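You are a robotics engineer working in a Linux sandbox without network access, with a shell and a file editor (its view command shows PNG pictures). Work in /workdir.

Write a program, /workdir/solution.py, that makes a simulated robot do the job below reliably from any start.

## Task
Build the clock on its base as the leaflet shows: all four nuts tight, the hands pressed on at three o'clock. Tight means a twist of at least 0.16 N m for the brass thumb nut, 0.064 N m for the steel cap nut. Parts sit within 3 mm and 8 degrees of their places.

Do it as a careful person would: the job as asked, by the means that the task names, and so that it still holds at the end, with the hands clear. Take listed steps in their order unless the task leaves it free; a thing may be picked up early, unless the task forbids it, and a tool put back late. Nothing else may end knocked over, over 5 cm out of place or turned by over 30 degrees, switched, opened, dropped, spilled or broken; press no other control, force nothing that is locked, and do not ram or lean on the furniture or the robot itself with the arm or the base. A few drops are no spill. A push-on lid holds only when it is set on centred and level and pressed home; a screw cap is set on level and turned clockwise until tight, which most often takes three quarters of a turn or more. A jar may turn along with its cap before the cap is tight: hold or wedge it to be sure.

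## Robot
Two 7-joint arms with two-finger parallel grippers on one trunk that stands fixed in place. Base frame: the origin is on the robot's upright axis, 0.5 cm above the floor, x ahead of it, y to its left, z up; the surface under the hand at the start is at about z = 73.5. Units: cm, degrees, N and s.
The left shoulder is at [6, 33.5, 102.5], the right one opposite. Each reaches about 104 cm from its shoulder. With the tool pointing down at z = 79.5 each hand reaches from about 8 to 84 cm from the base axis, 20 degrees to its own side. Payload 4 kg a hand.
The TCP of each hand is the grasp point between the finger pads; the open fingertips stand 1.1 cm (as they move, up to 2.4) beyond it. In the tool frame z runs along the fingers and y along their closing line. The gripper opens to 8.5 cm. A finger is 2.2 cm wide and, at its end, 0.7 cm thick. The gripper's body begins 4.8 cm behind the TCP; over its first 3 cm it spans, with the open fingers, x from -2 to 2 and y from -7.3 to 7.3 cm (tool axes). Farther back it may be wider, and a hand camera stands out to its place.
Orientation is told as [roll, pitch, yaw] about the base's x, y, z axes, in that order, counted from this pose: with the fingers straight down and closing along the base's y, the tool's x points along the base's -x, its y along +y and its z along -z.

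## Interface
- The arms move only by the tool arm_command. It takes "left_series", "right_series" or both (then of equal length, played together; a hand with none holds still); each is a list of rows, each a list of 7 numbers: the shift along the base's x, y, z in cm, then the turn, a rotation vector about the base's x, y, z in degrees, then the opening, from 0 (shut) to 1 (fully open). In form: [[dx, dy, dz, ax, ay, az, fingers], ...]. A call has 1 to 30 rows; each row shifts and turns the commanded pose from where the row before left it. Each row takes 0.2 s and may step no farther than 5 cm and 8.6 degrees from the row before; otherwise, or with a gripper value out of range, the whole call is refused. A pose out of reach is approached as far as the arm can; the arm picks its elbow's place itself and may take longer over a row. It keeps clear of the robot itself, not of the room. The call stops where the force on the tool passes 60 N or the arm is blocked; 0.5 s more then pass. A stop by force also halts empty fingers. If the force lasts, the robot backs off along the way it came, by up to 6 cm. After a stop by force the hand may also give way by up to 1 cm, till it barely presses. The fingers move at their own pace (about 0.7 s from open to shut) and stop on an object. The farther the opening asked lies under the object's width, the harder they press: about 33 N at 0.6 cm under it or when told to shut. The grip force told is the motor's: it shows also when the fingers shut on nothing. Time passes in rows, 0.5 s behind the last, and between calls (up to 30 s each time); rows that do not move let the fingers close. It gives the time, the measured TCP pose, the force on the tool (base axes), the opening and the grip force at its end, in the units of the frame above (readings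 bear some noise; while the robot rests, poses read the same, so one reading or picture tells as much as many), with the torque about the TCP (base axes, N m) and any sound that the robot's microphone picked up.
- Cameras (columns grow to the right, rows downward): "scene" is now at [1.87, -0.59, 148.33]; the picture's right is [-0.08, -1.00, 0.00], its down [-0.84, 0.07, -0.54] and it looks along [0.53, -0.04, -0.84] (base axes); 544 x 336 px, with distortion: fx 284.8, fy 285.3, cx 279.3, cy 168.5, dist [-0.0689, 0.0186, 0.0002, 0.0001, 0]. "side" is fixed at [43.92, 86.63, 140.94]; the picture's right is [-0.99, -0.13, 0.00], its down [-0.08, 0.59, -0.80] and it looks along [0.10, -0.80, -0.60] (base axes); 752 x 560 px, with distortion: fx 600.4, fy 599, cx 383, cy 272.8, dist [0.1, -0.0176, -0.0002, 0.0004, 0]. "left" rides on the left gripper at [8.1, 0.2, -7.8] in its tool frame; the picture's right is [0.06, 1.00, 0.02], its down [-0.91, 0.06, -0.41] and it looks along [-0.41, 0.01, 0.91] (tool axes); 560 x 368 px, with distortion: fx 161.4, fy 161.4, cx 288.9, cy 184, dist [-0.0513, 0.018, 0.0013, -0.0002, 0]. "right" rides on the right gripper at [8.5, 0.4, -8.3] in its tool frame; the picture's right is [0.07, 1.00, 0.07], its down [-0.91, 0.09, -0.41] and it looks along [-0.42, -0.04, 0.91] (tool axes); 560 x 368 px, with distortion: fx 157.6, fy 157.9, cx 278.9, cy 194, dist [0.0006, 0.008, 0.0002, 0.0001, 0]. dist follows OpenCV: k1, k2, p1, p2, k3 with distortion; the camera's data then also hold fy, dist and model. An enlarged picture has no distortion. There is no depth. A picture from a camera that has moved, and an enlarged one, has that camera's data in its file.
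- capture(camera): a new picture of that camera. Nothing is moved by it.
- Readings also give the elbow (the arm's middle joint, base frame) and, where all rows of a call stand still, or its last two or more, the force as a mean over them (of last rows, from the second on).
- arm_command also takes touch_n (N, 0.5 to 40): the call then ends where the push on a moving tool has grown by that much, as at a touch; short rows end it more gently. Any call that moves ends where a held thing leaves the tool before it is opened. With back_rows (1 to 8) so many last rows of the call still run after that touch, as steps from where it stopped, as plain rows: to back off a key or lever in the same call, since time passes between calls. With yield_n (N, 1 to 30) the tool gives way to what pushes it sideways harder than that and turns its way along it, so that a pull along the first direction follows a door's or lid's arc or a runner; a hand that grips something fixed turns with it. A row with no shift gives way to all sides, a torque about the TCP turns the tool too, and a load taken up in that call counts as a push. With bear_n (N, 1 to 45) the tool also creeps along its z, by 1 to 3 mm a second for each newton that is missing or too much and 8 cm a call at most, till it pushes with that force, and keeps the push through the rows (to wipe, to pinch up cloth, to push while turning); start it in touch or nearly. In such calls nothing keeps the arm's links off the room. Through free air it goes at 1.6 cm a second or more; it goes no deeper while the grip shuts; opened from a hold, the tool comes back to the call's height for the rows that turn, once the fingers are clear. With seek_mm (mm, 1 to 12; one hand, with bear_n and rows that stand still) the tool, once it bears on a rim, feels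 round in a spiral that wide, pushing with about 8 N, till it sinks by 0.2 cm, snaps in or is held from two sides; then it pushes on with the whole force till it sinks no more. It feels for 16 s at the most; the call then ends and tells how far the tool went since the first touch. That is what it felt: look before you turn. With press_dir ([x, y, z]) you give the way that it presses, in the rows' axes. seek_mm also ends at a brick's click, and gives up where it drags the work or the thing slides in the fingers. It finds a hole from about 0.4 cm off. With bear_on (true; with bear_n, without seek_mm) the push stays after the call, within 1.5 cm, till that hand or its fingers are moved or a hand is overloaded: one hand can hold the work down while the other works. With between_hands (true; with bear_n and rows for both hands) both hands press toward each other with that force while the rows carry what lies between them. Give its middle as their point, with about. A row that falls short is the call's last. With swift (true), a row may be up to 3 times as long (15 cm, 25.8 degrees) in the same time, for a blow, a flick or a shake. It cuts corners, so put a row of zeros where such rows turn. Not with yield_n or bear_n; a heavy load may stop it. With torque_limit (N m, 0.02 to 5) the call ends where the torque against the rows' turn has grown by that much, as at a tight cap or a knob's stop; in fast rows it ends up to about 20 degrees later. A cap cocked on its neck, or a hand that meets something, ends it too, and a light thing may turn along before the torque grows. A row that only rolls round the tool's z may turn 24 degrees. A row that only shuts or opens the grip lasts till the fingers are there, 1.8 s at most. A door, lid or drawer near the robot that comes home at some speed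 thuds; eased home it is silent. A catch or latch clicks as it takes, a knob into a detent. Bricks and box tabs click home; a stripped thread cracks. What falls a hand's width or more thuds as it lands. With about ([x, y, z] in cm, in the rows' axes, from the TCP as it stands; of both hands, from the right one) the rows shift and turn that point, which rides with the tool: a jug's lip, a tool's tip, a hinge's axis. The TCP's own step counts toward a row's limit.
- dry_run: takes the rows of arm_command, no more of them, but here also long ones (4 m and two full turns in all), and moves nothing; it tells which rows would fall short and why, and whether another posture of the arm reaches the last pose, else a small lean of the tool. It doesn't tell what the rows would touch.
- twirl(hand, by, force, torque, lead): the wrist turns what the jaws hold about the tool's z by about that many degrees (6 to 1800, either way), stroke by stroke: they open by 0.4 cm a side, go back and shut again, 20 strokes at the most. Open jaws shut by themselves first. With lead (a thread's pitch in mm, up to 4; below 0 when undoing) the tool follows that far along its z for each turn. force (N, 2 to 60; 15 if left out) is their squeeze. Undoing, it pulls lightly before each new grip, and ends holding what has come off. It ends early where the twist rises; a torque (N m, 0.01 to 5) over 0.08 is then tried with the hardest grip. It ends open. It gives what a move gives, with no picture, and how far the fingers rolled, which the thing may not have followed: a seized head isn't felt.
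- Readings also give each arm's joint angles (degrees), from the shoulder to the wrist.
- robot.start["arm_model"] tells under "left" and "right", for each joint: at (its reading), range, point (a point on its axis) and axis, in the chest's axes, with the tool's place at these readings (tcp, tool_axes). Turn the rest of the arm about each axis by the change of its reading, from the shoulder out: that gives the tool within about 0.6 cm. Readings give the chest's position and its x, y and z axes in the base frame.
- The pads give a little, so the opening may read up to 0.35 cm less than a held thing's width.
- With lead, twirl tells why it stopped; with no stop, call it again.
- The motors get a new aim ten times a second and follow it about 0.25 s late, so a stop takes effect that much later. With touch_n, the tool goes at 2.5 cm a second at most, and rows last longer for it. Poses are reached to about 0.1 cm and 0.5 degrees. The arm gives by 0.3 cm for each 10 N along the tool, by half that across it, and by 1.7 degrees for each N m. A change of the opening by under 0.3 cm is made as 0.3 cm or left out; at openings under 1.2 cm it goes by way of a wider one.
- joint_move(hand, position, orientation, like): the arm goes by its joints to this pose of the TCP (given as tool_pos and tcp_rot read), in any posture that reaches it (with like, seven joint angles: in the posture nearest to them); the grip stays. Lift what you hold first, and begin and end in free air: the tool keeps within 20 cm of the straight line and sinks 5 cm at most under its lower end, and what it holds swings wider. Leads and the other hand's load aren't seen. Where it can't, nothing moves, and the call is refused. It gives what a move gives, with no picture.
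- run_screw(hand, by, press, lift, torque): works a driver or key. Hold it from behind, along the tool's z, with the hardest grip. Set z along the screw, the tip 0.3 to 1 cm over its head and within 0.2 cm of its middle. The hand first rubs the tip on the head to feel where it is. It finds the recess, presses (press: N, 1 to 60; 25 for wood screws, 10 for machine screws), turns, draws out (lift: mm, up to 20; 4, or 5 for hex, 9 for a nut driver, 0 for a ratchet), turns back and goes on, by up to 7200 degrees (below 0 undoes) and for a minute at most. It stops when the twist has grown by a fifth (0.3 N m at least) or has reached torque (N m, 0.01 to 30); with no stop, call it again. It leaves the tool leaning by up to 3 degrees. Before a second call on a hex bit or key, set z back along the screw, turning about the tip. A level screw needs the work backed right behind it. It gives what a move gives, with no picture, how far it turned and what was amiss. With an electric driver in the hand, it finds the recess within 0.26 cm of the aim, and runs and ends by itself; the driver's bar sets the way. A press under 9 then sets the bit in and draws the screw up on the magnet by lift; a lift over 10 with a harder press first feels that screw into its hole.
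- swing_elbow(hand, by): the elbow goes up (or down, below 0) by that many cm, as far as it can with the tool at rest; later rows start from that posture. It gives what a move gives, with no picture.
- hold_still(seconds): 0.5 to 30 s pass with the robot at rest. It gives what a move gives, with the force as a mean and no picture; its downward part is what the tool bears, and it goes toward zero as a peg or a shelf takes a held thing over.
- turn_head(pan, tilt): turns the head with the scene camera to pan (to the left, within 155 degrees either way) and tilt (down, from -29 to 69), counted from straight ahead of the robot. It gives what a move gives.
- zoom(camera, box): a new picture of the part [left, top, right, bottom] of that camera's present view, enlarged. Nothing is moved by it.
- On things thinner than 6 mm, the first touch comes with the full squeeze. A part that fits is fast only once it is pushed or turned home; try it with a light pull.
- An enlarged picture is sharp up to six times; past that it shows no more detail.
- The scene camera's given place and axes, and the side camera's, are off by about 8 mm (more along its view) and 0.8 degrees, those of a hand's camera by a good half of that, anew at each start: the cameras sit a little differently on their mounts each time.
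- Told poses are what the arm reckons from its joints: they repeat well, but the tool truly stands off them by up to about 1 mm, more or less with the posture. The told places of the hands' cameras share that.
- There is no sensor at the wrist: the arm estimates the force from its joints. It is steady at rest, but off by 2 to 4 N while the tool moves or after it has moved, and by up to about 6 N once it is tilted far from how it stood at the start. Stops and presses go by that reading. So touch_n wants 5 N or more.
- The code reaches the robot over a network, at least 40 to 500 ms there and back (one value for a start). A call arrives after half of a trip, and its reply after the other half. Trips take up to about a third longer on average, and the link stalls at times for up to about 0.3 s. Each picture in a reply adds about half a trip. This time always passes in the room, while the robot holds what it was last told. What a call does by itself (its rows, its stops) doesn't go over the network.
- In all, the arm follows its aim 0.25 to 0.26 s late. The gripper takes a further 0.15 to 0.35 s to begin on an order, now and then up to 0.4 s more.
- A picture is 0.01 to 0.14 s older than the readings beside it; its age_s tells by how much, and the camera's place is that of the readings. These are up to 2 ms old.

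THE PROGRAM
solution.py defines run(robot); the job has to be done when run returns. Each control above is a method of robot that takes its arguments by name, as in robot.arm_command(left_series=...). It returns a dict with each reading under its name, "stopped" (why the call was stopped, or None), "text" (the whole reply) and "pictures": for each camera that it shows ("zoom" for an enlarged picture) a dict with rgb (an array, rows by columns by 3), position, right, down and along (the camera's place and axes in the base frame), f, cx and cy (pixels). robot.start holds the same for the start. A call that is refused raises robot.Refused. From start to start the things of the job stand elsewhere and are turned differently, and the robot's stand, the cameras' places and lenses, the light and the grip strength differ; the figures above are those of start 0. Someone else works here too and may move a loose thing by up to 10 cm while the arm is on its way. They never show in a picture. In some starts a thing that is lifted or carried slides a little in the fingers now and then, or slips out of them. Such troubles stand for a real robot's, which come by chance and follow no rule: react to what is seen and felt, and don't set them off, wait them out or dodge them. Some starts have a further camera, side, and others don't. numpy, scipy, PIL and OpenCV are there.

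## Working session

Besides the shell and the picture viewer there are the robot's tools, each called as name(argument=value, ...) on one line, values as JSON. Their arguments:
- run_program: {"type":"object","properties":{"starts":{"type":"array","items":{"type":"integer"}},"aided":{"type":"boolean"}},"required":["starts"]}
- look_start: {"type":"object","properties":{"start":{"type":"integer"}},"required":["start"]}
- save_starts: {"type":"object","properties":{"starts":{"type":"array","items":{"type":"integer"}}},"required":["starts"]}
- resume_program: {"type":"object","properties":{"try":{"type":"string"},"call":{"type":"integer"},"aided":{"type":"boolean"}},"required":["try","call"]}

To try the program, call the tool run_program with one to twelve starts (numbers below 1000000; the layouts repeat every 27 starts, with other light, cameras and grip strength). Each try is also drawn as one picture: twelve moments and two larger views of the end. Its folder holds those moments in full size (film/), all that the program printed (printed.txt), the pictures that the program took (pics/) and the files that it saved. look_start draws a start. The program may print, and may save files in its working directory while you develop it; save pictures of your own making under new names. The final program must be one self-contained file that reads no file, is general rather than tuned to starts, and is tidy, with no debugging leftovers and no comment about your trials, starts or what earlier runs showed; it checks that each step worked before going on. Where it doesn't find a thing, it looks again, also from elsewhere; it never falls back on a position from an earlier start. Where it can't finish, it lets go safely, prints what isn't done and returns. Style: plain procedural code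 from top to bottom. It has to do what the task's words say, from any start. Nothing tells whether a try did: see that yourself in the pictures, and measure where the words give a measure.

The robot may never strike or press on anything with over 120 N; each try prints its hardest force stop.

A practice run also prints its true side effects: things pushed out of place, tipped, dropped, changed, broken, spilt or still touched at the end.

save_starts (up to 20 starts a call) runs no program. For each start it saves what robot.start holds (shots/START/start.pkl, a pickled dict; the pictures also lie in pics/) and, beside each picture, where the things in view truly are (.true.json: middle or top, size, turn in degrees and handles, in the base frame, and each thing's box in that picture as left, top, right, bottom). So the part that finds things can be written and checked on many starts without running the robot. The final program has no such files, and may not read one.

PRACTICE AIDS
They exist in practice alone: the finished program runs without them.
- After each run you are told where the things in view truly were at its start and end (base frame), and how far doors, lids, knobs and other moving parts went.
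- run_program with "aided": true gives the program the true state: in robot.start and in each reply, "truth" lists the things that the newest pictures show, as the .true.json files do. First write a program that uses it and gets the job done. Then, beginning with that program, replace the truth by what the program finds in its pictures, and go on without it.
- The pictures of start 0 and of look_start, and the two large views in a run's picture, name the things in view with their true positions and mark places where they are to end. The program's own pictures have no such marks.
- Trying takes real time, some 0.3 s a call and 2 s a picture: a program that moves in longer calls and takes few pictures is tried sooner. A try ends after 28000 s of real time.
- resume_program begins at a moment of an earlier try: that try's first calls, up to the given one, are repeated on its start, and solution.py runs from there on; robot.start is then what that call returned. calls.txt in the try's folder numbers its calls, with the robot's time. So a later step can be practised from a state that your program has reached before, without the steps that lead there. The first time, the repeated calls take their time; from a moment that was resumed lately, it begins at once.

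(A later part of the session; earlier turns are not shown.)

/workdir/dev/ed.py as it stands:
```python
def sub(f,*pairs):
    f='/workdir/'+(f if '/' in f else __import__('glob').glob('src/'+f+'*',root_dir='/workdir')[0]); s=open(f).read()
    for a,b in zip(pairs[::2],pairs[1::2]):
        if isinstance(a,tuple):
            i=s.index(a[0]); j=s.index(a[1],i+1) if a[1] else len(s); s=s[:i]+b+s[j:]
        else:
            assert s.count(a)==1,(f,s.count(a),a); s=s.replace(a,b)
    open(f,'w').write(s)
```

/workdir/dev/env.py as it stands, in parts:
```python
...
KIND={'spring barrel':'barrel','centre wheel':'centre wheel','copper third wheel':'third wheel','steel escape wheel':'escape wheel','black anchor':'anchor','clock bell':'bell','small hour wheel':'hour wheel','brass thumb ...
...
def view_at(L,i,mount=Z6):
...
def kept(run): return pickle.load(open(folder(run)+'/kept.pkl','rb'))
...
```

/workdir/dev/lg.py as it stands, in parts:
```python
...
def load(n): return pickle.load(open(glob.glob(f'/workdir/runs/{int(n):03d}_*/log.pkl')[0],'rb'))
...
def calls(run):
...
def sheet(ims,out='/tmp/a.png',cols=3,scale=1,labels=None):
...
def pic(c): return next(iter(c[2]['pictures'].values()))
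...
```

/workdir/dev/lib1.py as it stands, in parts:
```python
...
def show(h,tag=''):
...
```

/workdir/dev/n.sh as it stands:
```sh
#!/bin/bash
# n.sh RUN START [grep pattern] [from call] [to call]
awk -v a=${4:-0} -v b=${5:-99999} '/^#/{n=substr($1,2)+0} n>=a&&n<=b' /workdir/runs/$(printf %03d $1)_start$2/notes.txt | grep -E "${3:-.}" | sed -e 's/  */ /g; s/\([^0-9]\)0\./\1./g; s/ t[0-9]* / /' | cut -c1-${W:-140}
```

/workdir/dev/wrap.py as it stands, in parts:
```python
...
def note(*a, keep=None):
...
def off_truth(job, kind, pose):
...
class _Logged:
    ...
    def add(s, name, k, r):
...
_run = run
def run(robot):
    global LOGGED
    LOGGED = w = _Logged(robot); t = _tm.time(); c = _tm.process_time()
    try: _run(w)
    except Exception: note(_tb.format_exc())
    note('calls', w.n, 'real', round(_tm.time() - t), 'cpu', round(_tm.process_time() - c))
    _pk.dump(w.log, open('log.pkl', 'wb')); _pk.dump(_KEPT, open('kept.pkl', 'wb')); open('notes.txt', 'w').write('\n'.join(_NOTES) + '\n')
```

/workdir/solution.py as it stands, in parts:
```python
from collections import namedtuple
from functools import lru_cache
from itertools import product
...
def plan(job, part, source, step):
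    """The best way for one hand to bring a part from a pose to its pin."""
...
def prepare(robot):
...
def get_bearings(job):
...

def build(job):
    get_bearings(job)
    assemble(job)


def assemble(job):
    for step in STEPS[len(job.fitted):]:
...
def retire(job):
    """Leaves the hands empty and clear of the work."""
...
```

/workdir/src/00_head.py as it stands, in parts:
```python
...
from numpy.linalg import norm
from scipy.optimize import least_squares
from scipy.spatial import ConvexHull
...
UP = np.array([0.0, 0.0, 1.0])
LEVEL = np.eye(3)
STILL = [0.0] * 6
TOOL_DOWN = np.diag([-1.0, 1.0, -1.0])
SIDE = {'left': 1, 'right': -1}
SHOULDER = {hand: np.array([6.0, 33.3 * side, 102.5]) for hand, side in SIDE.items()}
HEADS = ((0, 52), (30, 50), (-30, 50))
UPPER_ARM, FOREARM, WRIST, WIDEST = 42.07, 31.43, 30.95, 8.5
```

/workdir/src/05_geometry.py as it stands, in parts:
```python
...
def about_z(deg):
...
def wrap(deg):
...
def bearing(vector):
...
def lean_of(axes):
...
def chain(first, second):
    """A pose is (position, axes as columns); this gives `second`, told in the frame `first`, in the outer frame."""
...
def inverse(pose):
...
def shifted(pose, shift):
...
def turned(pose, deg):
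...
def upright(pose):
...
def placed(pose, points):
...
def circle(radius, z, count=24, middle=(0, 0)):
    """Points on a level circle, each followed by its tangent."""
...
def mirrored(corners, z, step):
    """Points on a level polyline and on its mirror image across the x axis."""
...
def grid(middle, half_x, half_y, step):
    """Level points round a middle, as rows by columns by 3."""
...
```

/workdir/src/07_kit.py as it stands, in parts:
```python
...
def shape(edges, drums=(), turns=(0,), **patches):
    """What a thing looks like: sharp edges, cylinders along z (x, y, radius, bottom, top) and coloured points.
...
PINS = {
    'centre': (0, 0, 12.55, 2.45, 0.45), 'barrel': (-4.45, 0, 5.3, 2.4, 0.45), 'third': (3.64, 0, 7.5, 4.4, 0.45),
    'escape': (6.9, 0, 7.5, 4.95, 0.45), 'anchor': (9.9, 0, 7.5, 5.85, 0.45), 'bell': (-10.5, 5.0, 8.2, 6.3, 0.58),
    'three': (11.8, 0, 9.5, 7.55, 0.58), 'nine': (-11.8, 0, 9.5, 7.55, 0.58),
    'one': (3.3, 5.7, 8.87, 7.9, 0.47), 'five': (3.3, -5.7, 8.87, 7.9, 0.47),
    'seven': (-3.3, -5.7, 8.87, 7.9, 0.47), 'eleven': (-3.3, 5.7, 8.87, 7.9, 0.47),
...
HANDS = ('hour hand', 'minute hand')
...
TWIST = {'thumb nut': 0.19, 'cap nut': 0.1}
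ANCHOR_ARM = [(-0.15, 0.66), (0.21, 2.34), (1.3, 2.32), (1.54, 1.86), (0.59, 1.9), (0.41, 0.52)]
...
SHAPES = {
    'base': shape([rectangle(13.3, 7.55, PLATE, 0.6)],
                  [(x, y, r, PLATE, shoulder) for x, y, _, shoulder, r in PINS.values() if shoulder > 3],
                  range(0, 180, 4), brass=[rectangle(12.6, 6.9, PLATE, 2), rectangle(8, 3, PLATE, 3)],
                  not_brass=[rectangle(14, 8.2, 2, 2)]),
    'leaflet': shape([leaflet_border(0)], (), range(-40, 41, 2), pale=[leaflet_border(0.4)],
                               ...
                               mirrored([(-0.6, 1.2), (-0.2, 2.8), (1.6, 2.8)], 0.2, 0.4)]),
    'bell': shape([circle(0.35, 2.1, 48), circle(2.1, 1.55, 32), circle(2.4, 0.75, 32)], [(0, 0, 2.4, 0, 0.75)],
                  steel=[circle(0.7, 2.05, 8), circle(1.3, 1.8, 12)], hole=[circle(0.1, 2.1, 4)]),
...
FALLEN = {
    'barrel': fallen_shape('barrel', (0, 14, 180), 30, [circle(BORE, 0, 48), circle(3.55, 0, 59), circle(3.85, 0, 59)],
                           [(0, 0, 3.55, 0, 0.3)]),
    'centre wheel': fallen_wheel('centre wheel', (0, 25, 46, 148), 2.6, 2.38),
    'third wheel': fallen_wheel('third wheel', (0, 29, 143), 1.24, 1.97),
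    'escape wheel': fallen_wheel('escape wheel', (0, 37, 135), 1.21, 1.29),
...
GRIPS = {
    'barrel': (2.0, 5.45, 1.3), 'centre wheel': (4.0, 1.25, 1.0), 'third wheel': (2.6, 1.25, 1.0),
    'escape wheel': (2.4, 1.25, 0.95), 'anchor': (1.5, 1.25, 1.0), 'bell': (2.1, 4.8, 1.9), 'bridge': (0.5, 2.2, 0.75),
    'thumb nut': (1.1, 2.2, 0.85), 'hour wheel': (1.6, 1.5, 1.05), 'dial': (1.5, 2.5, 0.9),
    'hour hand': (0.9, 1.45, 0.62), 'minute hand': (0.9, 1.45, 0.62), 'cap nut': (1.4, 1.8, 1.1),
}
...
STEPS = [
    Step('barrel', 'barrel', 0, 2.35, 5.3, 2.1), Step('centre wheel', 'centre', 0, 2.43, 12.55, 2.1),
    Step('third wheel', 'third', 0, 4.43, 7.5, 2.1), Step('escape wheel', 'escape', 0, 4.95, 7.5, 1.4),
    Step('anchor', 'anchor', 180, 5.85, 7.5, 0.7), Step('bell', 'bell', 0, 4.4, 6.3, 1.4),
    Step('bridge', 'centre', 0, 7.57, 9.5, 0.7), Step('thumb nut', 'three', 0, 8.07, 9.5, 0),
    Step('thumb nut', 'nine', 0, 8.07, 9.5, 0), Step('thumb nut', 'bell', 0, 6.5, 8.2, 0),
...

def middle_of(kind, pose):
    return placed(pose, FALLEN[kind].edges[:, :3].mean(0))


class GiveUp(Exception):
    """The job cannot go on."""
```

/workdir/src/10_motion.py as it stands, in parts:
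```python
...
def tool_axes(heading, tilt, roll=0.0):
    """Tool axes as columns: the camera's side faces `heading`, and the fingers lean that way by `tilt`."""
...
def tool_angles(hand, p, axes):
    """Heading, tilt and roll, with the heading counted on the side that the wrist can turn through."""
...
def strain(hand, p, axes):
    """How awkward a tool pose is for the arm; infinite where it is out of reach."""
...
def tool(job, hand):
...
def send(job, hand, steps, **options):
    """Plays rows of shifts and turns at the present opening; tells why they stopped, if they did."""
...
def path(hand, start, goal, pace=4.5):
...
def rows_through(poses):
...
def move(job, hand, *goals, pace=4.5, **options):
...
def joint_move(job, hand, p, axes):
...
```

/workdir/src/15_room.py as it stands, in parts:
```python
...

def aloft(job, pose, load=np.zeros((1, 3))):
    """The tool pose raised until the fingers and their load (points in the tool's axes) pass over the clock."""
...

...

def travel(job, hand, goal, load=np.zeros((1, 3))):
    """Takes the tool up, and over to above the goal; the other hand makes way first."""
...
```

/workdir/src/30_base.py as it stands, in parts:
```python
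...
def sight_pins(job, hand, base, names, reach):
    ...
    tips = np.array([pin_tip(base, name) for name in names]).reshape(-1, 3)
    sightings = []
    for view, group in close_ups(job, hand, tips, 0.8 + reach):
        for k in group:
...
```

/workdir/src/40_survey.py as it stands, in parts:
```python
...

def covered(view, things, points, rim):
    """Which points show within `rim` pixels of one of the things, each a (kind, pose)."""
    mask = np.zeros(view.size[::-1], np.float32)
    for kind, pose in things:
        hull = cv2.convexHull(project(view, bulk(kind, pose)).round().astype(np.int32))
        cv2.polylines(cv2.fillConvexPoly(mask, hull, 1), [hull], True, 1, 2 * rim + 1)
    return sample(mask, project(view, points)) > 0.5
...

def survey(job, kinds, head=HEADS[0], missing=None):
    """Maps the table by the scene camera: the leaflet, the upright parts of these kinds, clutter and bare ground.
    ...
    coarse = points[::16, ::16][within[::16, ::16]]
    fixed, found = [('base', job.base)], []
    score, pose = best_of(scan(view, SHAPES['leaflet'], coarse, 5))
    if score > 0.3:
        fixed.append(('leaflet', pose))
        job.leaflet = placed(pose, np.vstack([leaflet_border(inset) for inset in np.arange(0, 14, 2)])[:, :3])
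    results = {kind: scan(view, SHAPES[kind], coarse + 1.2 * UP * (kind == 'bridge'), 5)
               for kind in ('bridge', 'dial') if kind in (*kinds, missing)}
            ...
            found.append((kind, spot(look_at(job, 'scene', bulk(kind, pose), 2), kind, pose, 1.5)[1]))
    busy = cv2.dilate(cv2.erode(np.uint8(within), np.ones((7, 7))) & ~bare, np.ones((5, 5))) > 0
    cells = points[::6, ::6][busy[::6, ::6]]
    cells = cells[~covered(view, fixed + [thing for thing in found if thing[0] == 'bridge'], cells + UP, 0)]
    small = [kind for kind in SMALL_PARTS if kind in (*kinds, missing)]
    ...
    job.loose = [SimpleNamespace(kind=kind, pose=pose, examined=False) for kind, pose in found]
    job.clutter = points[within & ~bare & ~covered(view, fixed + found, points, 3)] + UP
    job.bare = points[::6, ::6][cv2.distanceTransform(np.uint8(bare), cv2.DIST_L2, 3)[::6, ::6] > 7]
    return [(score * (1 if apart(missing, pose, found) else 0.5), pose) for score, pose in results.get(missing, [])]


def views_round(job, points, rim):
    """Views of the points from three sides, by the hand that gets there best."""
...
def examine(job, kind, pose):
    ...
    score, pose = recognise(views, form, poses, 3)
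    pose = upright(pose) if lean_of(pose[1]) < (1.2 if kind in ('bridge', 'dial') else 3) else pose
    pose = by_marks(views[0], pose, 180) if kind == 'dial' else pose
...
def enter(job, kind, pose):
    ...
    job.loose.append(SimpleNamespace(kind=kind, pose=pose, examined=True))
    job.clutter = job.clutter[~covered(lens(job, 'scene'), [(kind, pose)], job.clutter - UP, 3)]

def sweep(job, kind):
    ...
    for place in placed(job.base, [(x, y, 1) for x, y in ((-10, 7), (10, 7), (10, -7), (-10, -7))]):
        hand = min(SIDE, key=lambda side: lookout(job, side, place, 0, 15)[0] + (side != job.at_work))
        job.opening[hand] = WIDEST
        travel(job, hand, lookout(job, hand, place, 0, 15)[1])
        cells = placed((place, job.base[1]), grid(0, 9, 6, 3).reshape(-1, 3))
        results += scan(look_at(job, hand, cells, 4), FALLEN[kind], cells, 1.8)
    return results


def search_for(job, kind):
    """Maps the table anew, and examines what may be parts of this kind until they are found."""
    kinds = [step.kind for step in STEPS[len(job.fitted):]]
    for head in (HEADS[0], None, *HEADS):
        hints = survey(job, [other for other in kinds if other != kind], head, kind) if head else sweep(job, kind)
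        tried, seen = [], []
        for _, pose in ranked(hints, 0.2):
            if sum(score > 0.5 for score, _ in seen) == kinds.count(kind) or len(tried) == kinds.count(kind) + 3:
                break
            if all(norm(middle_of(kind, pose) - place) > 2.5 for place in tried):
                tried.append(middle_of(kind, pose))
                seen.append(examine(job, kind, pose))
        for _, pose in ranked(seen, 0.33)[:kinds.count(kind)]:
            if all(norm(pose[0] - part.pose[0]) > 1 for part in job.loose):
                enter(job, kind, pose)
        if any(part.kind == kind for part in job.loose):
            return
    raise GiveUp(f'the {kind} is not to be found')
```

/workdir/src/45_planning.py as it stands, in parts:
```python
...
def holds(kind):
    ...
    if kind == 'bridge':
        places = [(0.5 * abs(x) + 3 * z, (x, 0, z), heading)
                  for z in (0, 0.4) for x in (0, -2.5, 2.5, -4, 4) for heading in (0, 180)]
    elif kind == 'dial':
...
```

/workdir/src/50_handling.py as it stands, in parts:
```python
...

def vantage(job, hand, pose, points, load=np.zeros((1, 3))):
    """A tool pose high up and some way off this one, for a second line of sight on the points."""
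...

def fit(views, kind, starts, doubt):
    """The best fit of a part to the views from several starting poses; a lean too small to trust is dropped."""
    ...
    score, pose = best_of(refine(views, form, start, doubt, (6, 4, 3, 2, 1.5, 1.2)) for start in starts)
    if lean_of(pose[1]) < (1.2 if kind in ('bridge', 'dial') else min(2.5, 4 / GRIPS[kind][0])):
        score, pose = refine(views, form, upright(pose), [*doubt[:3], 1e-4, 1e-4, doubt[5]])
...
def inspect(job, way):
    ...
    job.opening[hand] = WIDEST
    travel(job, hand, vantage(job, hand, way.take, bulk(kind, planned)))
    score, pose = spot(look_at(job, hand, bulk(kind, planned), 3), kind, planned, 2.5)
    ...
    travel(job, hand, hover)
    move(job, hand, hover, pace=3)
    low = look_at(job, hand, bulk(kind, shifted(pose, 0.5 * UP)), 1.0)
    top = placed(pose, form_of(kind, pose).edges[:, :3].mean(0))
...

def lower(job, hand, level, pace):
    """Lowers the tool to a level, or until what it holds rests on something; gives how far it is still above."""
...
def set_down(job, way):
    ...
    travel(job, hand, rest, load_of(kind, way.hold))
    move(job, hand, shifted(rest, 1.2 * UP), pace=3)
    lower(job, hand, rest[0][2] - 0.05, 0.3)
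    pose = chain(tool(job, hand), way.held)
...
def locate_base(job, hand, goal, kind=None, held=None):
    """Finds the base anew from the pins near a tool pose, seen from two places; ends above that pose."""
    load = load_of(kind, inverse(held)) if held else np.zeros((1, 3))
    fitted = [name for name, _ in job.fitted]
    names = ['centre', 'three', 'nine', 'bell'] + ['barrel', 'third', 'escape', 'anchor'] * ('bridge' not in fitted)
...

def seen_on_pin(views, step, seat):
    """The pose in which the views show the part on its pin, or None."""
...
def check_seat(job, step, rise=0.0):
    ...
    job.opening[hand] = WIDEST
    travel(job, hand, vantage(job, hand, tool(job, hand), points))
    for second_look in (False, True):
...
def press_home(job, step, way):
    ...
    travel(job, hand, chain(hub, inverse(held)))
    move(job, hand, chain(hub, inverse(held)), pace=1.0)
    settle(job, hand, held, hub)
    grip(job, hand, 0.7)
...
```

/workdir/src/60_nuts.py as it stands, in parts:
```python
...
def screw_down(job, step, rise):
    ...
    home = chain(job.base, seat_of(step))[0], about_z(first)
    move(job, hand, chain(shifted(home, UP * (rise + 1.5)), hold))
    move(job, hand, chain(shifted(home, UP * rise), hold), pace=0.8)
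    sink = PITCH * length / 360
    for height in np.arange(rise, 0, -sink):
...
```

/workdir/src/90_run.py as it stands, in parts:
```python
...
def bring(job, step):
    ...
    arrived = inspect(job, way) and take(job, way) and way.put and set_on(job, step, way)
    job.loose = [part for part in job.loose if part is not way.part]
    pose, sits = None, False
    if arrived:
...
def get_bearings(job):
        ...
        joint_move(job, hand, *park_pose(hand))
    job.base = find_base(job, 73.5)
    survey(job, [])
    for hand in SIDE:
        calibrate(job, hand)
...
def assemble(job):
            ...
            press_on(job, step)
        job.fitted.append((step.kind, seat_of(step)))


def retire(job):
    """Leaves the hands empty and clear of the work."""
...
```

```bash
cd /workdir && cat > dev/t_hint.py <<'E'
exec(open('/workdir/dev/env.py').read())
for run,a,b,kind,true in (('18_88',248,263,'escape wheel',(61,56.7)),('18_27',835,856,'hour wheel',(25.7,-23.6))):
    L=calls(run); job=SimpleNamespace(**pickle.loads([k for k in kept(run) if k[1]=='state'][-1][2])); R=[]
    for i in range(a,b+1):
        if L[i][0]!='zoom' or L[i][1]['camera']!='scene': continue
        v=view_at(L,i,job.mounts['scene']); cells=grid(job.base[0],45,85,3).reshape(-1,3); cells=cells[in_frame(v,cells)]
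        if len(cells): R+=scan(v,FALLEN[kind],cells,1.8)
    out=[]
    for s,p in ranked(R):
        if all(norm(p[0]-q)>3 for q in out):
            out.append(p[0])
            if len(out)<4 or norm(p[0][:2]-true)<3: print(run,len(out),round(s,2),p[0].round(1),round(lean_of(p[1])))
E
python3 dev/t_hint.py; python3 - <<'E'
import json,glob,collections
H=collections.defaultdict(set)
for f in glob.glob('/workdir/shots/*/pics/*scene*.true.json')+glob.glob('/workdir/shots/*/*scene*.true.json'):
    d=json.load(open(f)); d=d if isinstance(d,list) else d.get('things',d)
    for t in d: H[t['name']].add(tuple(t['size']))
print({k:len(v) for k,v in H.items()})
E
ls shots; ls shots/1
```

```text
18_88 1 0.62 [90.4 21.2 74.8] 37
18_88 2 0.62 [90.9 17.3 74.8] 37
18_88 3 0.6 [89.9 26.6 74.8] 37
18_88 28 0.45 [62.  56.5 76.7] 135
18_88 133 0.29 [59.6 58.  74.8] 37
18_27 1 0.64 [ 25.5 -23.4  73.3] 0
18_27 2 0.62 [55.8 -5.5 74.8] 125
18_27 3 0.56 [60.1 -1.2 74.8] 125
{'clock base': 1, 'spring barrel': 1, 'centre wheel': 1, 'copper third wheel': 1, 'steel escape wheel': 1, 'black anchor': 1, 'brass bridge': 1, 'clock bell': 1, 'small hour wheel': 1, 'dial ring': 1, 'brass thumb nut': 1, 'short hour hand': 1, 'long minute hand': 1, 'steel cap nut': 1}
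0
1
10
11
12
13
2
3
4
5
6
7
8
9
pics
start.pkl
```

```bash
cd /workdir && python3 - <<'E'
exec(open('dev/env.py').read())
ims=[]
for s in range(28,40):
    L=calls(f'12_{s}'); i=[i for i,c in enumerate(L) if c[0]=='capture' and c[1]['camera']=='scene'][-1]
    ims.append(pic(L[i])['rgb'][20:310,20:530])
sheet(ims,cols=3,labels=list(range(28,40)))
E
```

```text
(no output)
```

View /tmp/a.png

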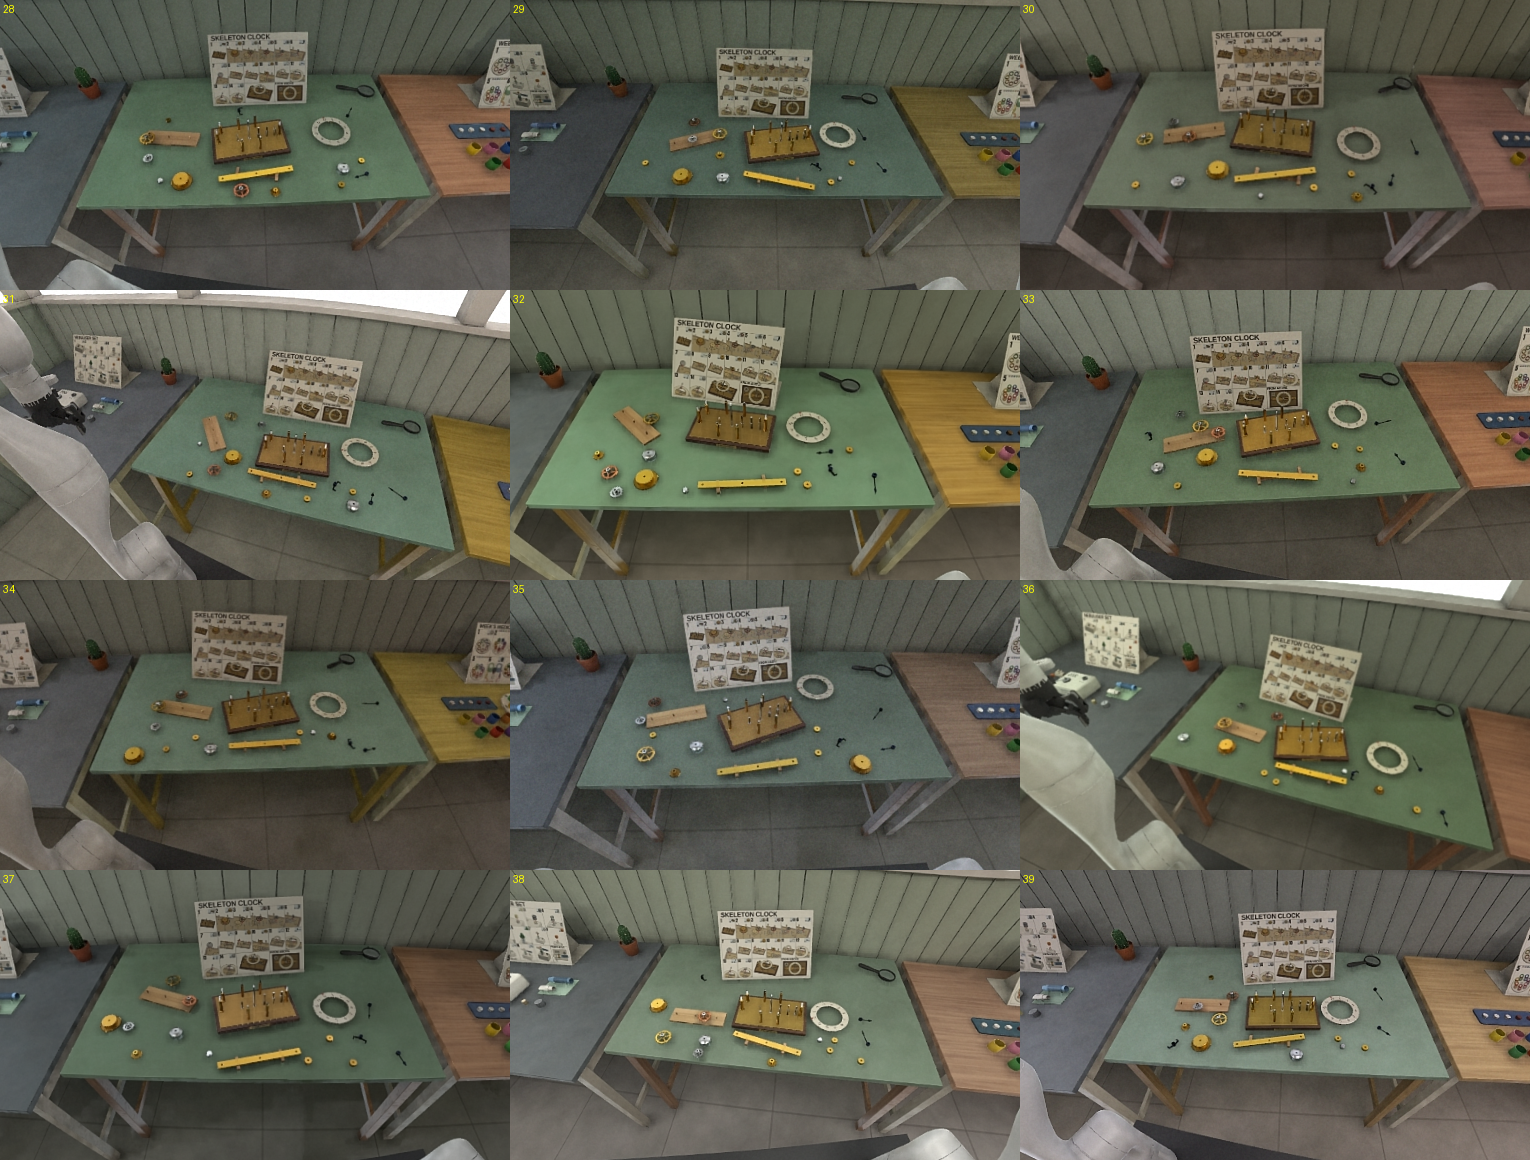

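```bash
cd /workdir && cat dev/trace.py; for s in 27 93 55 84; do echo "-- $s"; python3 dev/trace.py 18_$s anchor | tail -7 | cut -c1-150; dev/n.sh 18 $s "==|seated anchor" | cut -c1-50 | tr '\n' ';' | sed 's/direct//g; s/\[[^;]*//g'; echo; done
```

```text
exec(open('/workdir/dev/env.py').read())
# trace.py RUN kind : changes of a part's true pose
L=pickle.load(open(folder(sys.argv[1])+'/log.pkl','rb')); last=None; out=[]
for i,(n,k,r) in enumerate(L):
    for t in r.get('truth') or []:
        if KIND.get(t['name'])==sys.argv[2]:
            s=(t['yaw'],t['tilt'],round(t['centre'][2]*2)/2) if len(sys.argv)<4 else (t['yaw'],t['tilt'],t['centre'])
            if s!=last: out.append(f"{i}:{s}".replace(' ',''))
            last=s
print(' '.join(out))
-- 27
0:(121.0,0,74.0) 333:(121.0,0,77.0) 335:(92.0,0,88.0) 341:(92.0,1,88.0) 348:(92.0,1,82.0) 352:(92.0,1,81.0) 353:(92.0,1,80.5) 354:(91.0,1,80.0) 575:(9
#122 == barrel barrel  left .89 ;#162 == centre wheel centre  left 1.24 ;#195 == third wheel third  left .17 ;#251 == third wheel third  left .05 ;#284 == escape wheel escape  right .07 ;#323 == anchor anchor  right 1.57 ;#359 seated anchor 2 .69 ;#359 == bell bell  left .1 ;#397 == bridge centre  left 1.49 ;#454 == bridge centre  left 4.14 ;#498 == thumb nut three  right .72 ;#609 == thumb nut nine  right .79 ;#717 == thumb nut bell  right .31 ;
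-- 93
0:(-118.0,0,74.0) 274:(-118.0,0,77.0) 276:(-79.0,1,88.0) 280:(-79.0,0,88.0) 286:(-79.0,0,82.0) 289:(-79.0,1,82.0) 292:(-79.0,0,82.0) 293:(-78.0,0,81.0
#112 == barrel barrel  left .91 ;#147 == centre wheel centre  left 1.25 ;#184 == third wheel third  left .11 ;#219 == escape wheel escape  left .41 ;#264 == anchor anchor  left 3.62 ;#308 seated anchor 2 .66 ;#308 == bell bell  left .32 ;#345 == bridge centre  left 1.52 ;#400 == thumb nut three  left 1.38 ;#549 == thumb nut nine  left 1.47 ;#656 == thumb nut bell  left 1.53 ;#697 == thumb nut bell  left 1.56 ;#804 == hour wheel centre  left .29 ;#842 == dial centre  right .18 ;#879 == dial centre  right .19 ;#915 == dial centre  right .19 ;#958 == hour hand centre  right 1.17 ;#1008 == minute hand centre RELAY right 3.07 ;#1029 == minute hand centre  right 2.2 ;#1077 == cap nut centre  left .51 ;
-- 55
0:(101.0,0,74.0) 349:(101.0,0,77.0) 350:(53.0,1,88.0) 351:(53.0,1,75.0) 352:(53.0,0,74.0) 372:(53.0,0,77.0) 374:(-97.0,0,88.0) 375:(-73.0,0,88.0) 384:
#118 == barrel barrel  left .91 ;#165 == barrel barrel  left .91 ;#202 == centre wheel centre  left 1.25 ;#235 == third wheel third  left .05 ;#271 == third wheel third  left .08 ;#307 == escape wheel escape  left .2 ;#339 == anchor anchor RELAY left 2.22 ;#361 == anchor anchor  left 2.89 ;#399 seated anchor 2 .82 ;#399 == bell bell  left 1.04 ;#433 == bridge centre  left 1.52 ;#484 == thumb nut three  left 1.39 ;#535 == thumb nut three  left 1.31 ;#667 == thumb nut nine  left 1.07 ;#784 == thumb nut bell  left 2.36 ;#874 == hour wheel centre  left .31 ;#912 == dial centre  right .92 ;#950 == hour hand centre  right 2.41 ;#996 == minute hand centre  right 2.0 ;#1043 == cap nut centre  left .4 ;
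-- 84
0:(-52.0,0,74.5) 266:(-52.0,0,78.0) 268:(-103.0,0,89.0) 280:(-103.0,0,82.5) 282:(-103.0,0,81.5) 283:(-103.0,0,81.0) 284:(-103.0,1,80.5) 410:(-103.0,2,
#113 == barrel barrel  left 3.69 ;#153 == centre wheel centre  left 1.86 ;#185 == third wheel third  left 2.25 ;#220 == escape wheel escape  left 1.64 ;#255 == anchor anchor  right 1.69 ;#289 seated anchor 2 .66 ;#289 == bell bell  left 1.56 ;#329 == bridge centre  right 2.25 ;#379 == thumb nut three  right .72 ;#486 == thumb nut nine  left 1.61 ;#545 == thumb nut nine  left 1.76 ;#710 == thumb nut bell RELAY left 4.68 ;#735 == thumb nut bell  left 1.6 ;#908 == hour wheel centre  right 1.25 ;#948 == dial centre  right .14 ;#986 == hour hand centre  right 1.26 ;#1035 == minute hand centre  right 1.25 ;#1084 == cap nut centre  right 1.04 ;
```

```bash
cd /workdir && cat > dev/anchor.py <<'E'
exec(open('/workdir/dev/env.py').read())
for d in sorted(glob.glob('/workdir/runs/'+sys.argv[1]+'_*')):
    L=pickle.load(open(d+'/log.pkl','rb')); out=[]; last=None; by=None
    steps={n:pickle.loads(k)['fitted'] for n,tag,k in pickle.load(open(d+'/kept.pkl','rb')) if tag=='state'}
    for i,(n,k,r) in enumerate(L):
        T={KIND.get(t['name']):t for t in r.get('truth') or []}
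        if 'base' in T: by=T['base']['yaw']
        done=max([len(f) for n,f in steps.items() if n<=i],default=0)
        if 'anchor' in T and done>=5:
            a=round(wrap(T['anchor']['yaw']-by))
            if a!=last: out.append(f"{i}/s{done}:{a}")
            last=a
    print(d[-11:],' '.join(out))
E
python3 dev/anchor.py '01[68]'
```

```text
016_start81 304/s5:-1 605/s8:-2 676/s9:-1 678/s9:0 702/s9:1 703/s9:0 707/s9:1 712/s9:0 713/s9:1 728/s9:0 740/s9:1 741/s9:0 744/s9:1 747/s9:0 869/s12:3
016_start82 313/s5:8
016_start84 283/s5:0 565/s8:1 585/s8:0 586/s8:1 592/s8:0 595/s8:1 611/s8:2 616/s8:1 639/s8:2 643/s8:1
016_start88 
016_start92 347/s5:0 984/s13:1 1017/s14:0 1018/s14:1 1038/s14:0 1041/s14:1 1049/s14:0 1050/s14:1 1052/s14:0 1053/s14:1 1055/s14:0 1056/s14:1 1060/s14:0 1064/s14:1 1065/s14:0 1069/s14:1 1073/s14:4
016_start93 
18_start115 343/s5:-1 466/s6:-2 467/s6:-1 469/s6:-2 474/s6:-3 475/s6:-4 477/s6:-5
018_start27 359/s5:-1 583/s7:-3 595/s7:-4 596/s7:-5 822/s9:-6
018_start55 399/s5:0
018_start84 289/s5:0 411/s7:-1 412/s7:0 413/s7:1 432/s7:4 877/s9:5
018_start88 
018_start93 308/s5:1 534/s7:0 582/s8:1 626/s8:0 727/s9:1 751/s9:3 752/s9:4
```

```bash
cd /workdir
python3 - <<'E'
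exec(open('dev/ed.py').read())
sub('00','from scipy.optimize','from scipy.ndimage import maximum_filter1d\nfrom scipy.optimize')
sub('07',"""    'bell': shape([circle(0.35""","""    'anchor arms': shape([mirrored([(0, 1.36), *ANCHOR_ARM[1:5], (0.52, 1.36)], 0.3, 0.12)],
                         black=[mirrored([(0.3, 1.5), (0.4, 2.1), (1.3, 2.1)], 0.3, 0.25)]),
    'bell': shape([circle(0.35""",
'''def middle_of(''','''def stands_level(kind, pose, limit):
    """Whether a part's lean is too small to trust. That of the bridge about its length hardly shows."""
    lean = np.degrees(norm(pose[1][2, :2] * [1, 0.12 if kind == 'bridge' else 1]))
    return pose[1][2, 2] > 0 and lean < (1.2 if kind in ('bridge', 'dial') else limit)


def middle_of(''')
sub('15',('def travel(',None),'''def lowest_pass(job, pose, load, around):
    """The least height at which the laden tool passes well over what lies under this pose."""
    while True:
        lower_pose = shifted(pose, -UP)
        points = placed(lower_pose, load)
        near = around[abs(around - points.mean(0)).max(1) < 16]
        gap = min(cdist(points, near).min(initial=9), points[:, 2].min() - job.base[0][2])
        if gap < 2.4 or room(near, lower_pose, 5.5) < 1:
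            return pose[0][2]
        pose = lower_pose


def kept_low(job, hand, route, load, goal):
    """The route lowered so that the load stays near the table and rises only for what is in its way."""
    around = np.vstack([obstacles(job, job.way.part), job.clutter[::3] + 2 * UP])
    poses = [route[0]] + [pose for a, b in zip(route, route[1:]) for pose in path(hand, a, b, 2)]
    heights = maximum_filter1d([lowest_pass(job, pose, load, around) for pose in poses], 5)
    heights = np.maximum(heights, min(tool(job, hand)[0][2], goal[0][2]))
    return [(np.append(p[:2], z), axes)
            for (p, axes), z in zip(poses + poses[-1:], [*heights, max(heights[-1], goal[0][2])])]


def travel(job, hand, goal, load=NO_LOAD):
    """Takes the tool up, and over to above the goal; the other hand makes way first. A load goes low and gently."""
    if job.at_work not in (None, hand):
        park(job)
    job.at_work = hand
    start, end = aloft(job, tool(job, hand), load), aloft(job, goal, load)
    routes = [[start, end]] + [[start, *(shifted(drawn_in(hand, pose, by), UP * rise) for pose in (start, end)), end]
                               for rise in (0, 14) for by in (8, 16, 26, 40)]
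    if route_trouble(job, hand, routes[0], load) > 0:
        routes.sort(key=lambda route: route_trouble(job, hand, route, load))
    route, pace = (routes[0], 4.5) if load is NO_LOAD else (kept_low(job, hand, routes[0], load, goal), 2.1)
    if move(job, hand, *route, pace=pace) == 'out of reach':
        move(job, hand, aloft(job, tool(job, hand), load))
        joint_move(job, hand, *end)


def park(job):
    if job.at_work:
        travel(job, job.at_work, park_pose(job.at_work))
        job.at_work = None


''','def aloft(job, pose, load=np.zeros((1, 3))):','def aloft(job, pose, load=NO_LOAD):')
sub('00','STILL = [0.0] * 6\n','STILL = [0.0] * 6\nNO_LOAD = np.zeros((1, 3))\n')
sub('45','0.5 * abs(x) + 3 * z','0.5 * abs(x) + 12 * z','for z in (0, 0.4)','for z in (0, 0.38)')
sub('40','''busy = cv2.dilate(cv2.erode(np.uint8(within), np.ones((7, 7))) & ~bare, np.ones((5, 5))) > 0''',
 '''busy = cv2.dilate(cv2.erode(np.uint8(within), np.ones((5, 5))) & ~bare, np.ones((7, 7))) > 0''',
'''    return [(score * (1 if apart(missing, pose, found) else 0.5), pose) for score, pose in results.get(missing, [])]
''','''    return weighed(job, view, missing, results.get(missing, []))
''',
'''def covered(view, things, points, rim):
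    """Which points show within `rim` pixels of one of the things, each a (kind, pose)."""
    mask = np.zeros(view.size[::-1], np.float32)
    for kind, pose in things:
        hull = cv2.convexHull(project(view, bulk(kind, pose)).round().astype(np.int32))
''','''def covered(view, things, points, rim):
    """Which points show within `rim` pixels of one of the things, each given by points on it."""
    mask = np.zeros(view.size[::-1], np.float32)
    for thing in things:
        hull = cv2.convexHull(project(view, thing).round().astype(np.int32))
''',
"""fixed, found = [('base', job.base)], []
""","""found = []
""","""        fixed.append(('leaflet', pose))
""","","""    results = {kind: scan(view""","""    fixed = [thing for thing in (bulk('base', job.base), job.leaflet) if len(thing)]
    results = {kind: scan(view""",
"fixed + [thing for thing in found if thing[0] == 'bridge']","fixed + [bulk(*thing) for thing in found if thing[0] == 'bridge']",
"covered(view, fixed + found, points, 3)","covered(view, fixed + [bulk(*thing) for thing in found], points, 3)",
"[(kind, pose)], job.clutter","[bulk(kind, pose)], job.clutter",
'''def survey(''','''def weighed(job, view, kind, hints):
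    """Hints of a lost part count for less where a known thing shows, and far from where it was lost."""
    clock = np.vstack([bulk('base', job.base)] + [pin_tip(job.base, name) for name in PINS])
    known = [clock, *(bulk(part.kind, part.pose) for part in job.loose)] + [job.leaflet] * (len(job.leaflet) > 0)
    places = np.array([middle_of(kind, pose) for _, pose in hints] + [job.lost_at])
    weights = 0.6 + 0.4 * np.exp(-(norm((places - job.lost_at)[:, :2], axis=1) / 20) ** 2)
    weights *= np.where(covered(view, known, places, 1), 0.5, 1)
    return [(score * weight, pose) for (score, pose), weight in zip(hints, weights) if score > 0.2]


def survey(''',
"""pose = upright(pose) if lean_of(pose[1]) < (1.2 if kind in ('bridge', 'dial') else 3) else pose""","""pose = upright(pose) if stands_level(kind, pose, 3) else pose""",
'''def views_round(''','''def view_from_above(job, place, points, rim):
    """A view of the points from over a place, by the hand that gets there best."""
    stations = {hand: lookout(job, hand, place, 0, 15) for hand in SIDE}
    hand = min(SIDE, key=lambda side: stations[side][0] + (side != job.at_work))
    job.opening[hand] = WIDEST
    travel(job, hand, stations[hand][1])
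    return look_at(job, hand, points, rim)


def views_round(''',
('''        hand = min(SIDE, key=lambda side: lookout(job, side, place''','''    raise GiveUp(f'the {kind} is not to be found')'''),
'''        cells = placed((place, job.base[1]), grid(0, 9, 6, 3).reshape(-1, 3))
        view = view_from_above(job, place, cells, 4)
        results += weighed(job, view, kind, scan(view, FALLEN[kind], cells, 1.8))
    return results


def search_for(job, kind):
    """Maps the table anew, and examines what may be parts of this kind until they are found."""
    kinds = [step.kind for step in STEPS[len(job.fitted):]]
    for head in 2 * (HEADS[0], None, *HEADS[1:]):
        hints = survey(job, [other for other in kinds if other != kind], head, kind) if head else sweep(job, kind)
        tried, seen = [] if head == HEADS[0] else tried, []
        for _, pose in ranked(hints):
            if sum(score > 0.5 for score, _ in seen) == kinds.count(kind) or len(seen) == kinds.count(kind) + 4:
                break
            if all(norm(middle_of(kind, pose) - place) > 2.5 for place in tried):
                tried.append(middle_of(kind, pose))
                seen.append(examine(job, kind, pose))
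        for _, pose in ranked(seen, 0.33)[:kinds.count(kind)]:
            if all(norm(pose[0] - part.pose[0]) > 1 for part in job.loose):
                enter(job, kind, pose)
        if any(part.kind == kind for part in job.loose):
            return
''')
sub('50',('def vantage(','def fit('),'''def vantages(job, hand, pose, points, load=NO_LOAD):
    """Tool poses high up and some way off this one, for other lines of sight on the points; the best first."""
    heading = tool_angles(hand, *pose)[0]
    others = [aloft(job, shifted(pose, 9 * about_z(heading + a)[:, 0]), load) for a in (180, 135, 225, 90, 270, 0)]
    return sorted(others, key=lambda other: max(0.5, strain(hand, *other)) + crowding(room(job.leaflet, other, WIDEST))
                  - 3 * in_frame(lens(job, hand, other), points).mean())


''',
"""if lean_of(pose[1]) < (1.2 if kind in ('bridge', 'dial') else min(2.5, 4 / GRIPS[kind][0])):""","""if stands_level(kind, pose, min(2.5, 4 / GRIPS[kind][0])):""",
"vantage(job, hand, way.take, bulk(kind, planned))","vantages(job, hand, way.take, bulk(kind, planned))[0]",
"vantage(job, hand, tool(job, hand), points)","vantages(job, hand, tool(job, hand), points)[0]",
"""    move(job, hand, hover, pace=3)
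""","""    if lower(job, hand, hover[0][2]) > 0.5:
        return False
""",
"def lower(job, hand, level, pace):","def lower(job, hand, level, pace=0.5):",
"""    move(job, hand, shifted(rest, 1.2 * UP), pace=3)
""","""    lower(job, hand, rest[0][2] + 1)
""",
("""    load = load_of(kind, inverse(held)) if held""","""    fitted = [name"""),"""    load = load_of(kind, inverse(held)) if held else NO_LOAD
""",
'seen from two places; ends above that pose."""','seen from two places or more."""',
("""    sightings = []
    for station""","def seen_on_pin"),'''    first, *others = vantages(job, hand, goal, tips, load)
    sightings = []
    for station in (first, aloft(job, goal, load), *(other for other in others if strain(hand, *other) < np.inf)):
        travel(job, hand, station, load)
        if held and not holding(job, job.way):
            break
        wide = lens(job, hand)
        free = cdist(project(wide, tips), project(wide, placed(tool(job, hand), load))).min(1) > 12
        sightings += sight_pins(job, hand, job.base, [name for name, seen in zip(names, free) if seen], 0.6)
        if station is not first and len(sightings) >= 4:
            _, base, misses = adjust(sightings, job.mounts[hand], job.base, MOUNT_DOUBT / 1000, [0.5, 0.5, 0.1, 3])
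            note('locate', len(sightings), np.percentile(misses, [50, 75, 100]), base[0] - job.base[0], off_truth(job, 'base', base))
            if (misses < 0.1).sum() >= max(4, 0.6 * len(misses)):
                job.base = base
                return True
    return False


def settle(job, hand, held, target, lever=0.0, slack=0.0):
    """Brings the held part right over a pose. The arm leaves out tiny steps, so each rides on a hop."""
    for attempt in range(10):
        now = chain(tool(job, hand), held)
        shift = (target[0] - now[0]) * [1, 1, 0]
        turn = wrap(bearing(target[1][:, 0]) - bearing(now[1][:, 0])) * (lever > 0)
        miss = norm(shift) + abs(np.radians(turn)) * lever / 2
        if miss < 0.025 + 0.005 * attempt + slack:
            break
        gain = 0.5 if attempt and miss < 0.15 else 1
        goal = chain((now[0] + gain * shift + 0.3 * UP, about_z(gain * turn) @ now[1]), inverse(held))
        if send(job, hand, np.round(rows_through([tool(job, hand), goal, shifted(goal, -0.3 * UP)]) + [STILL], 4)):
            break
    note('settle', attempt, miss, turn)


def thread_on(job, way, target, gate):
    """Brings the held part over its pin, whose tip is `gate` above the target, and onto it."""
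    hand, tip = way.hand, shifted(target, UP * gate)
    for attempt in range(4):
        lower(job, hand, chain(tip, inverse(way.held))[0][2] + 0.3)
        if not in_hand(job, way):
            return False
        settle(job, hand, way.held, tip, {'bridge': 11.8, 'dial': 6.6}.get(way.part.kind, 0))
        level = chain(tip, inverse(way.held))[0][2]
        if lower(job, hand, level - 0.55, 0.15) > 0.25 and attempt:
            send(job, hand, [STILL] * 3, bear_n=8, seek_mm=3.5, press_dir=[0, 0, -1])
        depth = level - tool(job, hand)[0][2]
        note('gate', attempt, -depth, job.reading[hand + '_force'])
        if depth > 0.3:
            return True
        if depth > -0.6:
            way.held = shifted(way.held, tool(job, hand)[1][2] * min(depth + 0.05, 0))
        shift_by(job, hand, 0.5 * UP)
    return False


def set_on(job, step, way):
    """Threads the held part on its pin and lowers it; false if it is lost on the way or has been lifted off again."""
    hand, kind = way.hand, step.kind
    if not locate_base(job, hand, way.put, kind, way.held) or not in_hand(job, way):
        return False
    target = nearest_like(kind, chain(job.base, seat_of(step)), chain(way.put, way.held)[1])
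    above = aloft(job, chain(target, inverse(way.held)), load_of(kind, inverse(way.held)))
    move(job, hand, above)
    tips = [PINS['centre'][2]] * (kind == 'bridge') + [step.entry]
    if all(thread_on(job, way, target, tip - step.home) for tip in tips):
        left = lower(job, hand, chain(target, inverse(way.held))[0][2] + (way.drop or -0.1), 0.4)
        note('lowered', left, way.drop, job.reading[hand + '_force'], job.reading[hand + '_opening'])
        return True
    for _ in range(3):
        if holding(job, way) and not shift_by(job, hand, UP * (above[0] - tool(job, hand)[0]), 0.5, touch_n=7):
            return False
    return True


''',
"""    move(job, hand, chain(hub, inverse(held)), pace=1.0)
""","""    lower(job, hand, chain(hub, inverse(held))[0][2])
""")
sub('60',"""    move(job, hand, chain(shifted(home, UP * (rise + 1.5)), hold))
    move(job, hand, chain(shifted(home, UP * rise), hold), pace=0.8)
""","""    travel(job, hand, chain(home, hold))
    lower(job, hand, chain(home, hold)[0][2] + rise)
""")
open('src/70_anchor.py','w').write('''# ---------------------------------------------------------------- the anchor

def anchor_turn(job, seat):
    """By how many degrees the anchor is askew, as its arms on either side of the bridge show."""
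    form = SHAPES['anchor arms']
    view = view_from_above(job, placed(seat, [-3, 0, 0]), bulk('anchor arms', seat), 1)
    _, pose = best_of(search(view, form, turned(seat, turn), 0.4, 30) for turn in range(-14, 15, 2))
    score, pose = refine([view], form, pose, [0.1, 0.1, 0.1, 1e-4, 1e-4, 0.05])
    note('ANCHOR', score, bearing(pose[1][:, 0] @ seat[1]), off_truth(job, 'anchor', pose))
    return bearing(pose[1][:, 0] @ seat[1])


def push_anchor(job, seat):
    """Squares the anchor by pushing on the backs of both its arms, with the fingers astride the bridge."""
    around, ways = obstacles(job), []
    for hand, side, tilt, roll in product(SIDE, (1, -1), range(-36, 37, 12), (0, 6, -6)):
        axes = seat[1] @ tool_axes(90 - 90 * side, tilt, roll)
        pose = placed(seat, [-0.55, 0, -0.1 - abs(roll) / 30]) - axes @ [1.1 * side, 0, fingertip(3.8)], axes
        cost = reach_cost(job, hand, pose, NO_LOAD) + crowding(room(around, pose, 3.8))
        ways.append((cost + abs(tilt) / 12 + abs(roll) / 4, hand, pose))
    cost, hand, pose = cheapest(ways)
    note('PUSH', cost, hand, tool_angles(hand, *pose))
    if cost < np.inf:
        job.opening[hand] = 3.8
        travel(job, hand, pose)
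        if lower(job, hand, pose[0][2]) < 0.15:
            shift_by(job, hand, 0.8 * seat[1][:, 0], 0.15, touch_n=10)
            note('pushed', placed(inverse(seat), tool(job, hand)[0]) - placed(inverse(seat), pose[0]), job.reading[hand + '_force'])
            shift_by(job, hand, -0.6 * seat[1][:, 0], 0.15)
        shift_by(job, hand, 5 * UP)


def keep_anchor_straight(job):
    """The anchor turns freely, and work on the clock can jolt it round; tells whether it is straight."""
    seat = chain(job.base, dict(job.fitted)['anchor'])
    for _ in range(2):
        if abs(anchor_turn(job, seat)) < 3.5:
            return True
        push_anchor(job, seat)
    return abs(anchor_turn(job, seat)) < 8


''')
sub('90',"""    job.loose = [part for part in job.loose if part is not way.part]
""","""    job.loose, job.lost_at = [part for part in job.loose if part is not way.part], tool(job, way.hand)[0]
""","""    job.base = find_base(job, 73.5)
""","""    job.base = find_base(job, 73.5)
    job.lost_at = job.base[0]
""","""        job.fitted.append((step.kind, seat_of(step)))
""","""        job.fitted.append((step.kind, seat_of(step)))
        if step.kind in (*TWIST, *HANDS) and not keep_anchor_straight(job) and step is STEPS[-1]:
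            raise GiveUp('the anchor is askew')
""")
E
dev/mk.sh; grep -n "settle(" src/*.py
```

```text
src/50_handling.py:149:def settle(job, hand, held, target, lever=0.0, slack=0.0):
src/50_handling.py:172:        settle(job, hand, way.held, tip, {'bridge': 11.8, 'dial': 6.6}.get(way.part.kind, 0))
src/50_handling.py:241:    settle(job, hand, held, hub)
src/60_nuts.py:35:    settle(job, hand, inverse(hold), nut, slack=0.03)
```

```bash
cd /workdir && python3 - <<'E'
exec(open('dev/ed.py').read())
sub('00','from functools','from contextlib import suppress\nfrom functools')
sub('90','''def build(job):
    get_bearings(job)
    assemble(job)


''','',('def run(robot):',None),'''def run(robot):
    job = prepare(robot)
    try:
        get_bearings(job)
        assemble(job)
        print('The clock is built.')
    except (GiveUp, robot.Refused) as reason:
        left = ', '.join(step.kind for step in STEPS[len(job.fitted):])
        print(f"The clock is not finished: {reason}. Still to be fitted: {left or 'nothing'}.")
    with suppress(robot.Refused):
        retire(job)
''')
exec(open('dev/env.py').read())
for run,i in (('18_93',0),('18_93',1),('18_93',6),('18_93',9),('18_93',11),('18_84',13)):
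    job=SimpleNamespace(**pickle.loads([k for k in kept(run) if k[1]=='state'][i][2])); step=STEPS[i]
    part=[p for p in job.loose if p.kind==step.kind][0]; w=job.way=plan(job,part,part.pose,step); load=load_of(step.kind,w.hold)
    now=shifted(w.take,3*UP); tool=lambda j,h:now
    goal=vantages(job,w.hand,w.put,job.base[0][None],load)[0]; t=time.time()
    R=kept_low(job,w.hand,[aloft(job,now,load),goal],load,goal)
    print(step.kind,round(time.time()-t,2),[int(round(placed(p,load)[:,2].min()-job.base[0][2])) for p in R])
E
cat > dev/x3.py <<'E'

_keep = keep_anchor_straight
def keep_anchor_straight(job):
    if len(job.fitted) in (8, 15):
        seat = chain(job.base, dict(job.fitted)['anchor']); anchor_turn(job, seat); push_anchor(job, seat)
    return _keep(job)
E
cat src/*.py dev/x3.py dev/wrap.py > solution.py; python3 -c "import solution"
```

```text
barrel 0.05 [5, 6, 6, 6, 6, 6, 6, 7, 7, 7, 7, 7, 14]
centre wheel 0.04 [4, 4, 5, 6, 9, 9, 9, 9, 9, 9, 14]
bridge 0.02 [8, 11, 12, 12, 14, 15, 15, 15, 15, 15]
thumb nut 0.05 [3, 3, 3, 3, 3, 5, 6, 6, 6, 6, 6, 6, 9, 10, 11, 11, 11, 14]
dial 0.03 [11, 11, 11, 11, 12, 12, 13, 14, 14, 14, 14, 14, 14, 14, 14, 14, 14, 14, 14, 14]
minute hand 0.09 [3, 3, 3, 3, 3, 3, 3, 3, 3, 3, 3, 3, 3, 3, 3, 3, 4, 11, 12, 12, 12, 12, 12, 12, 12, 12, 14]
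```

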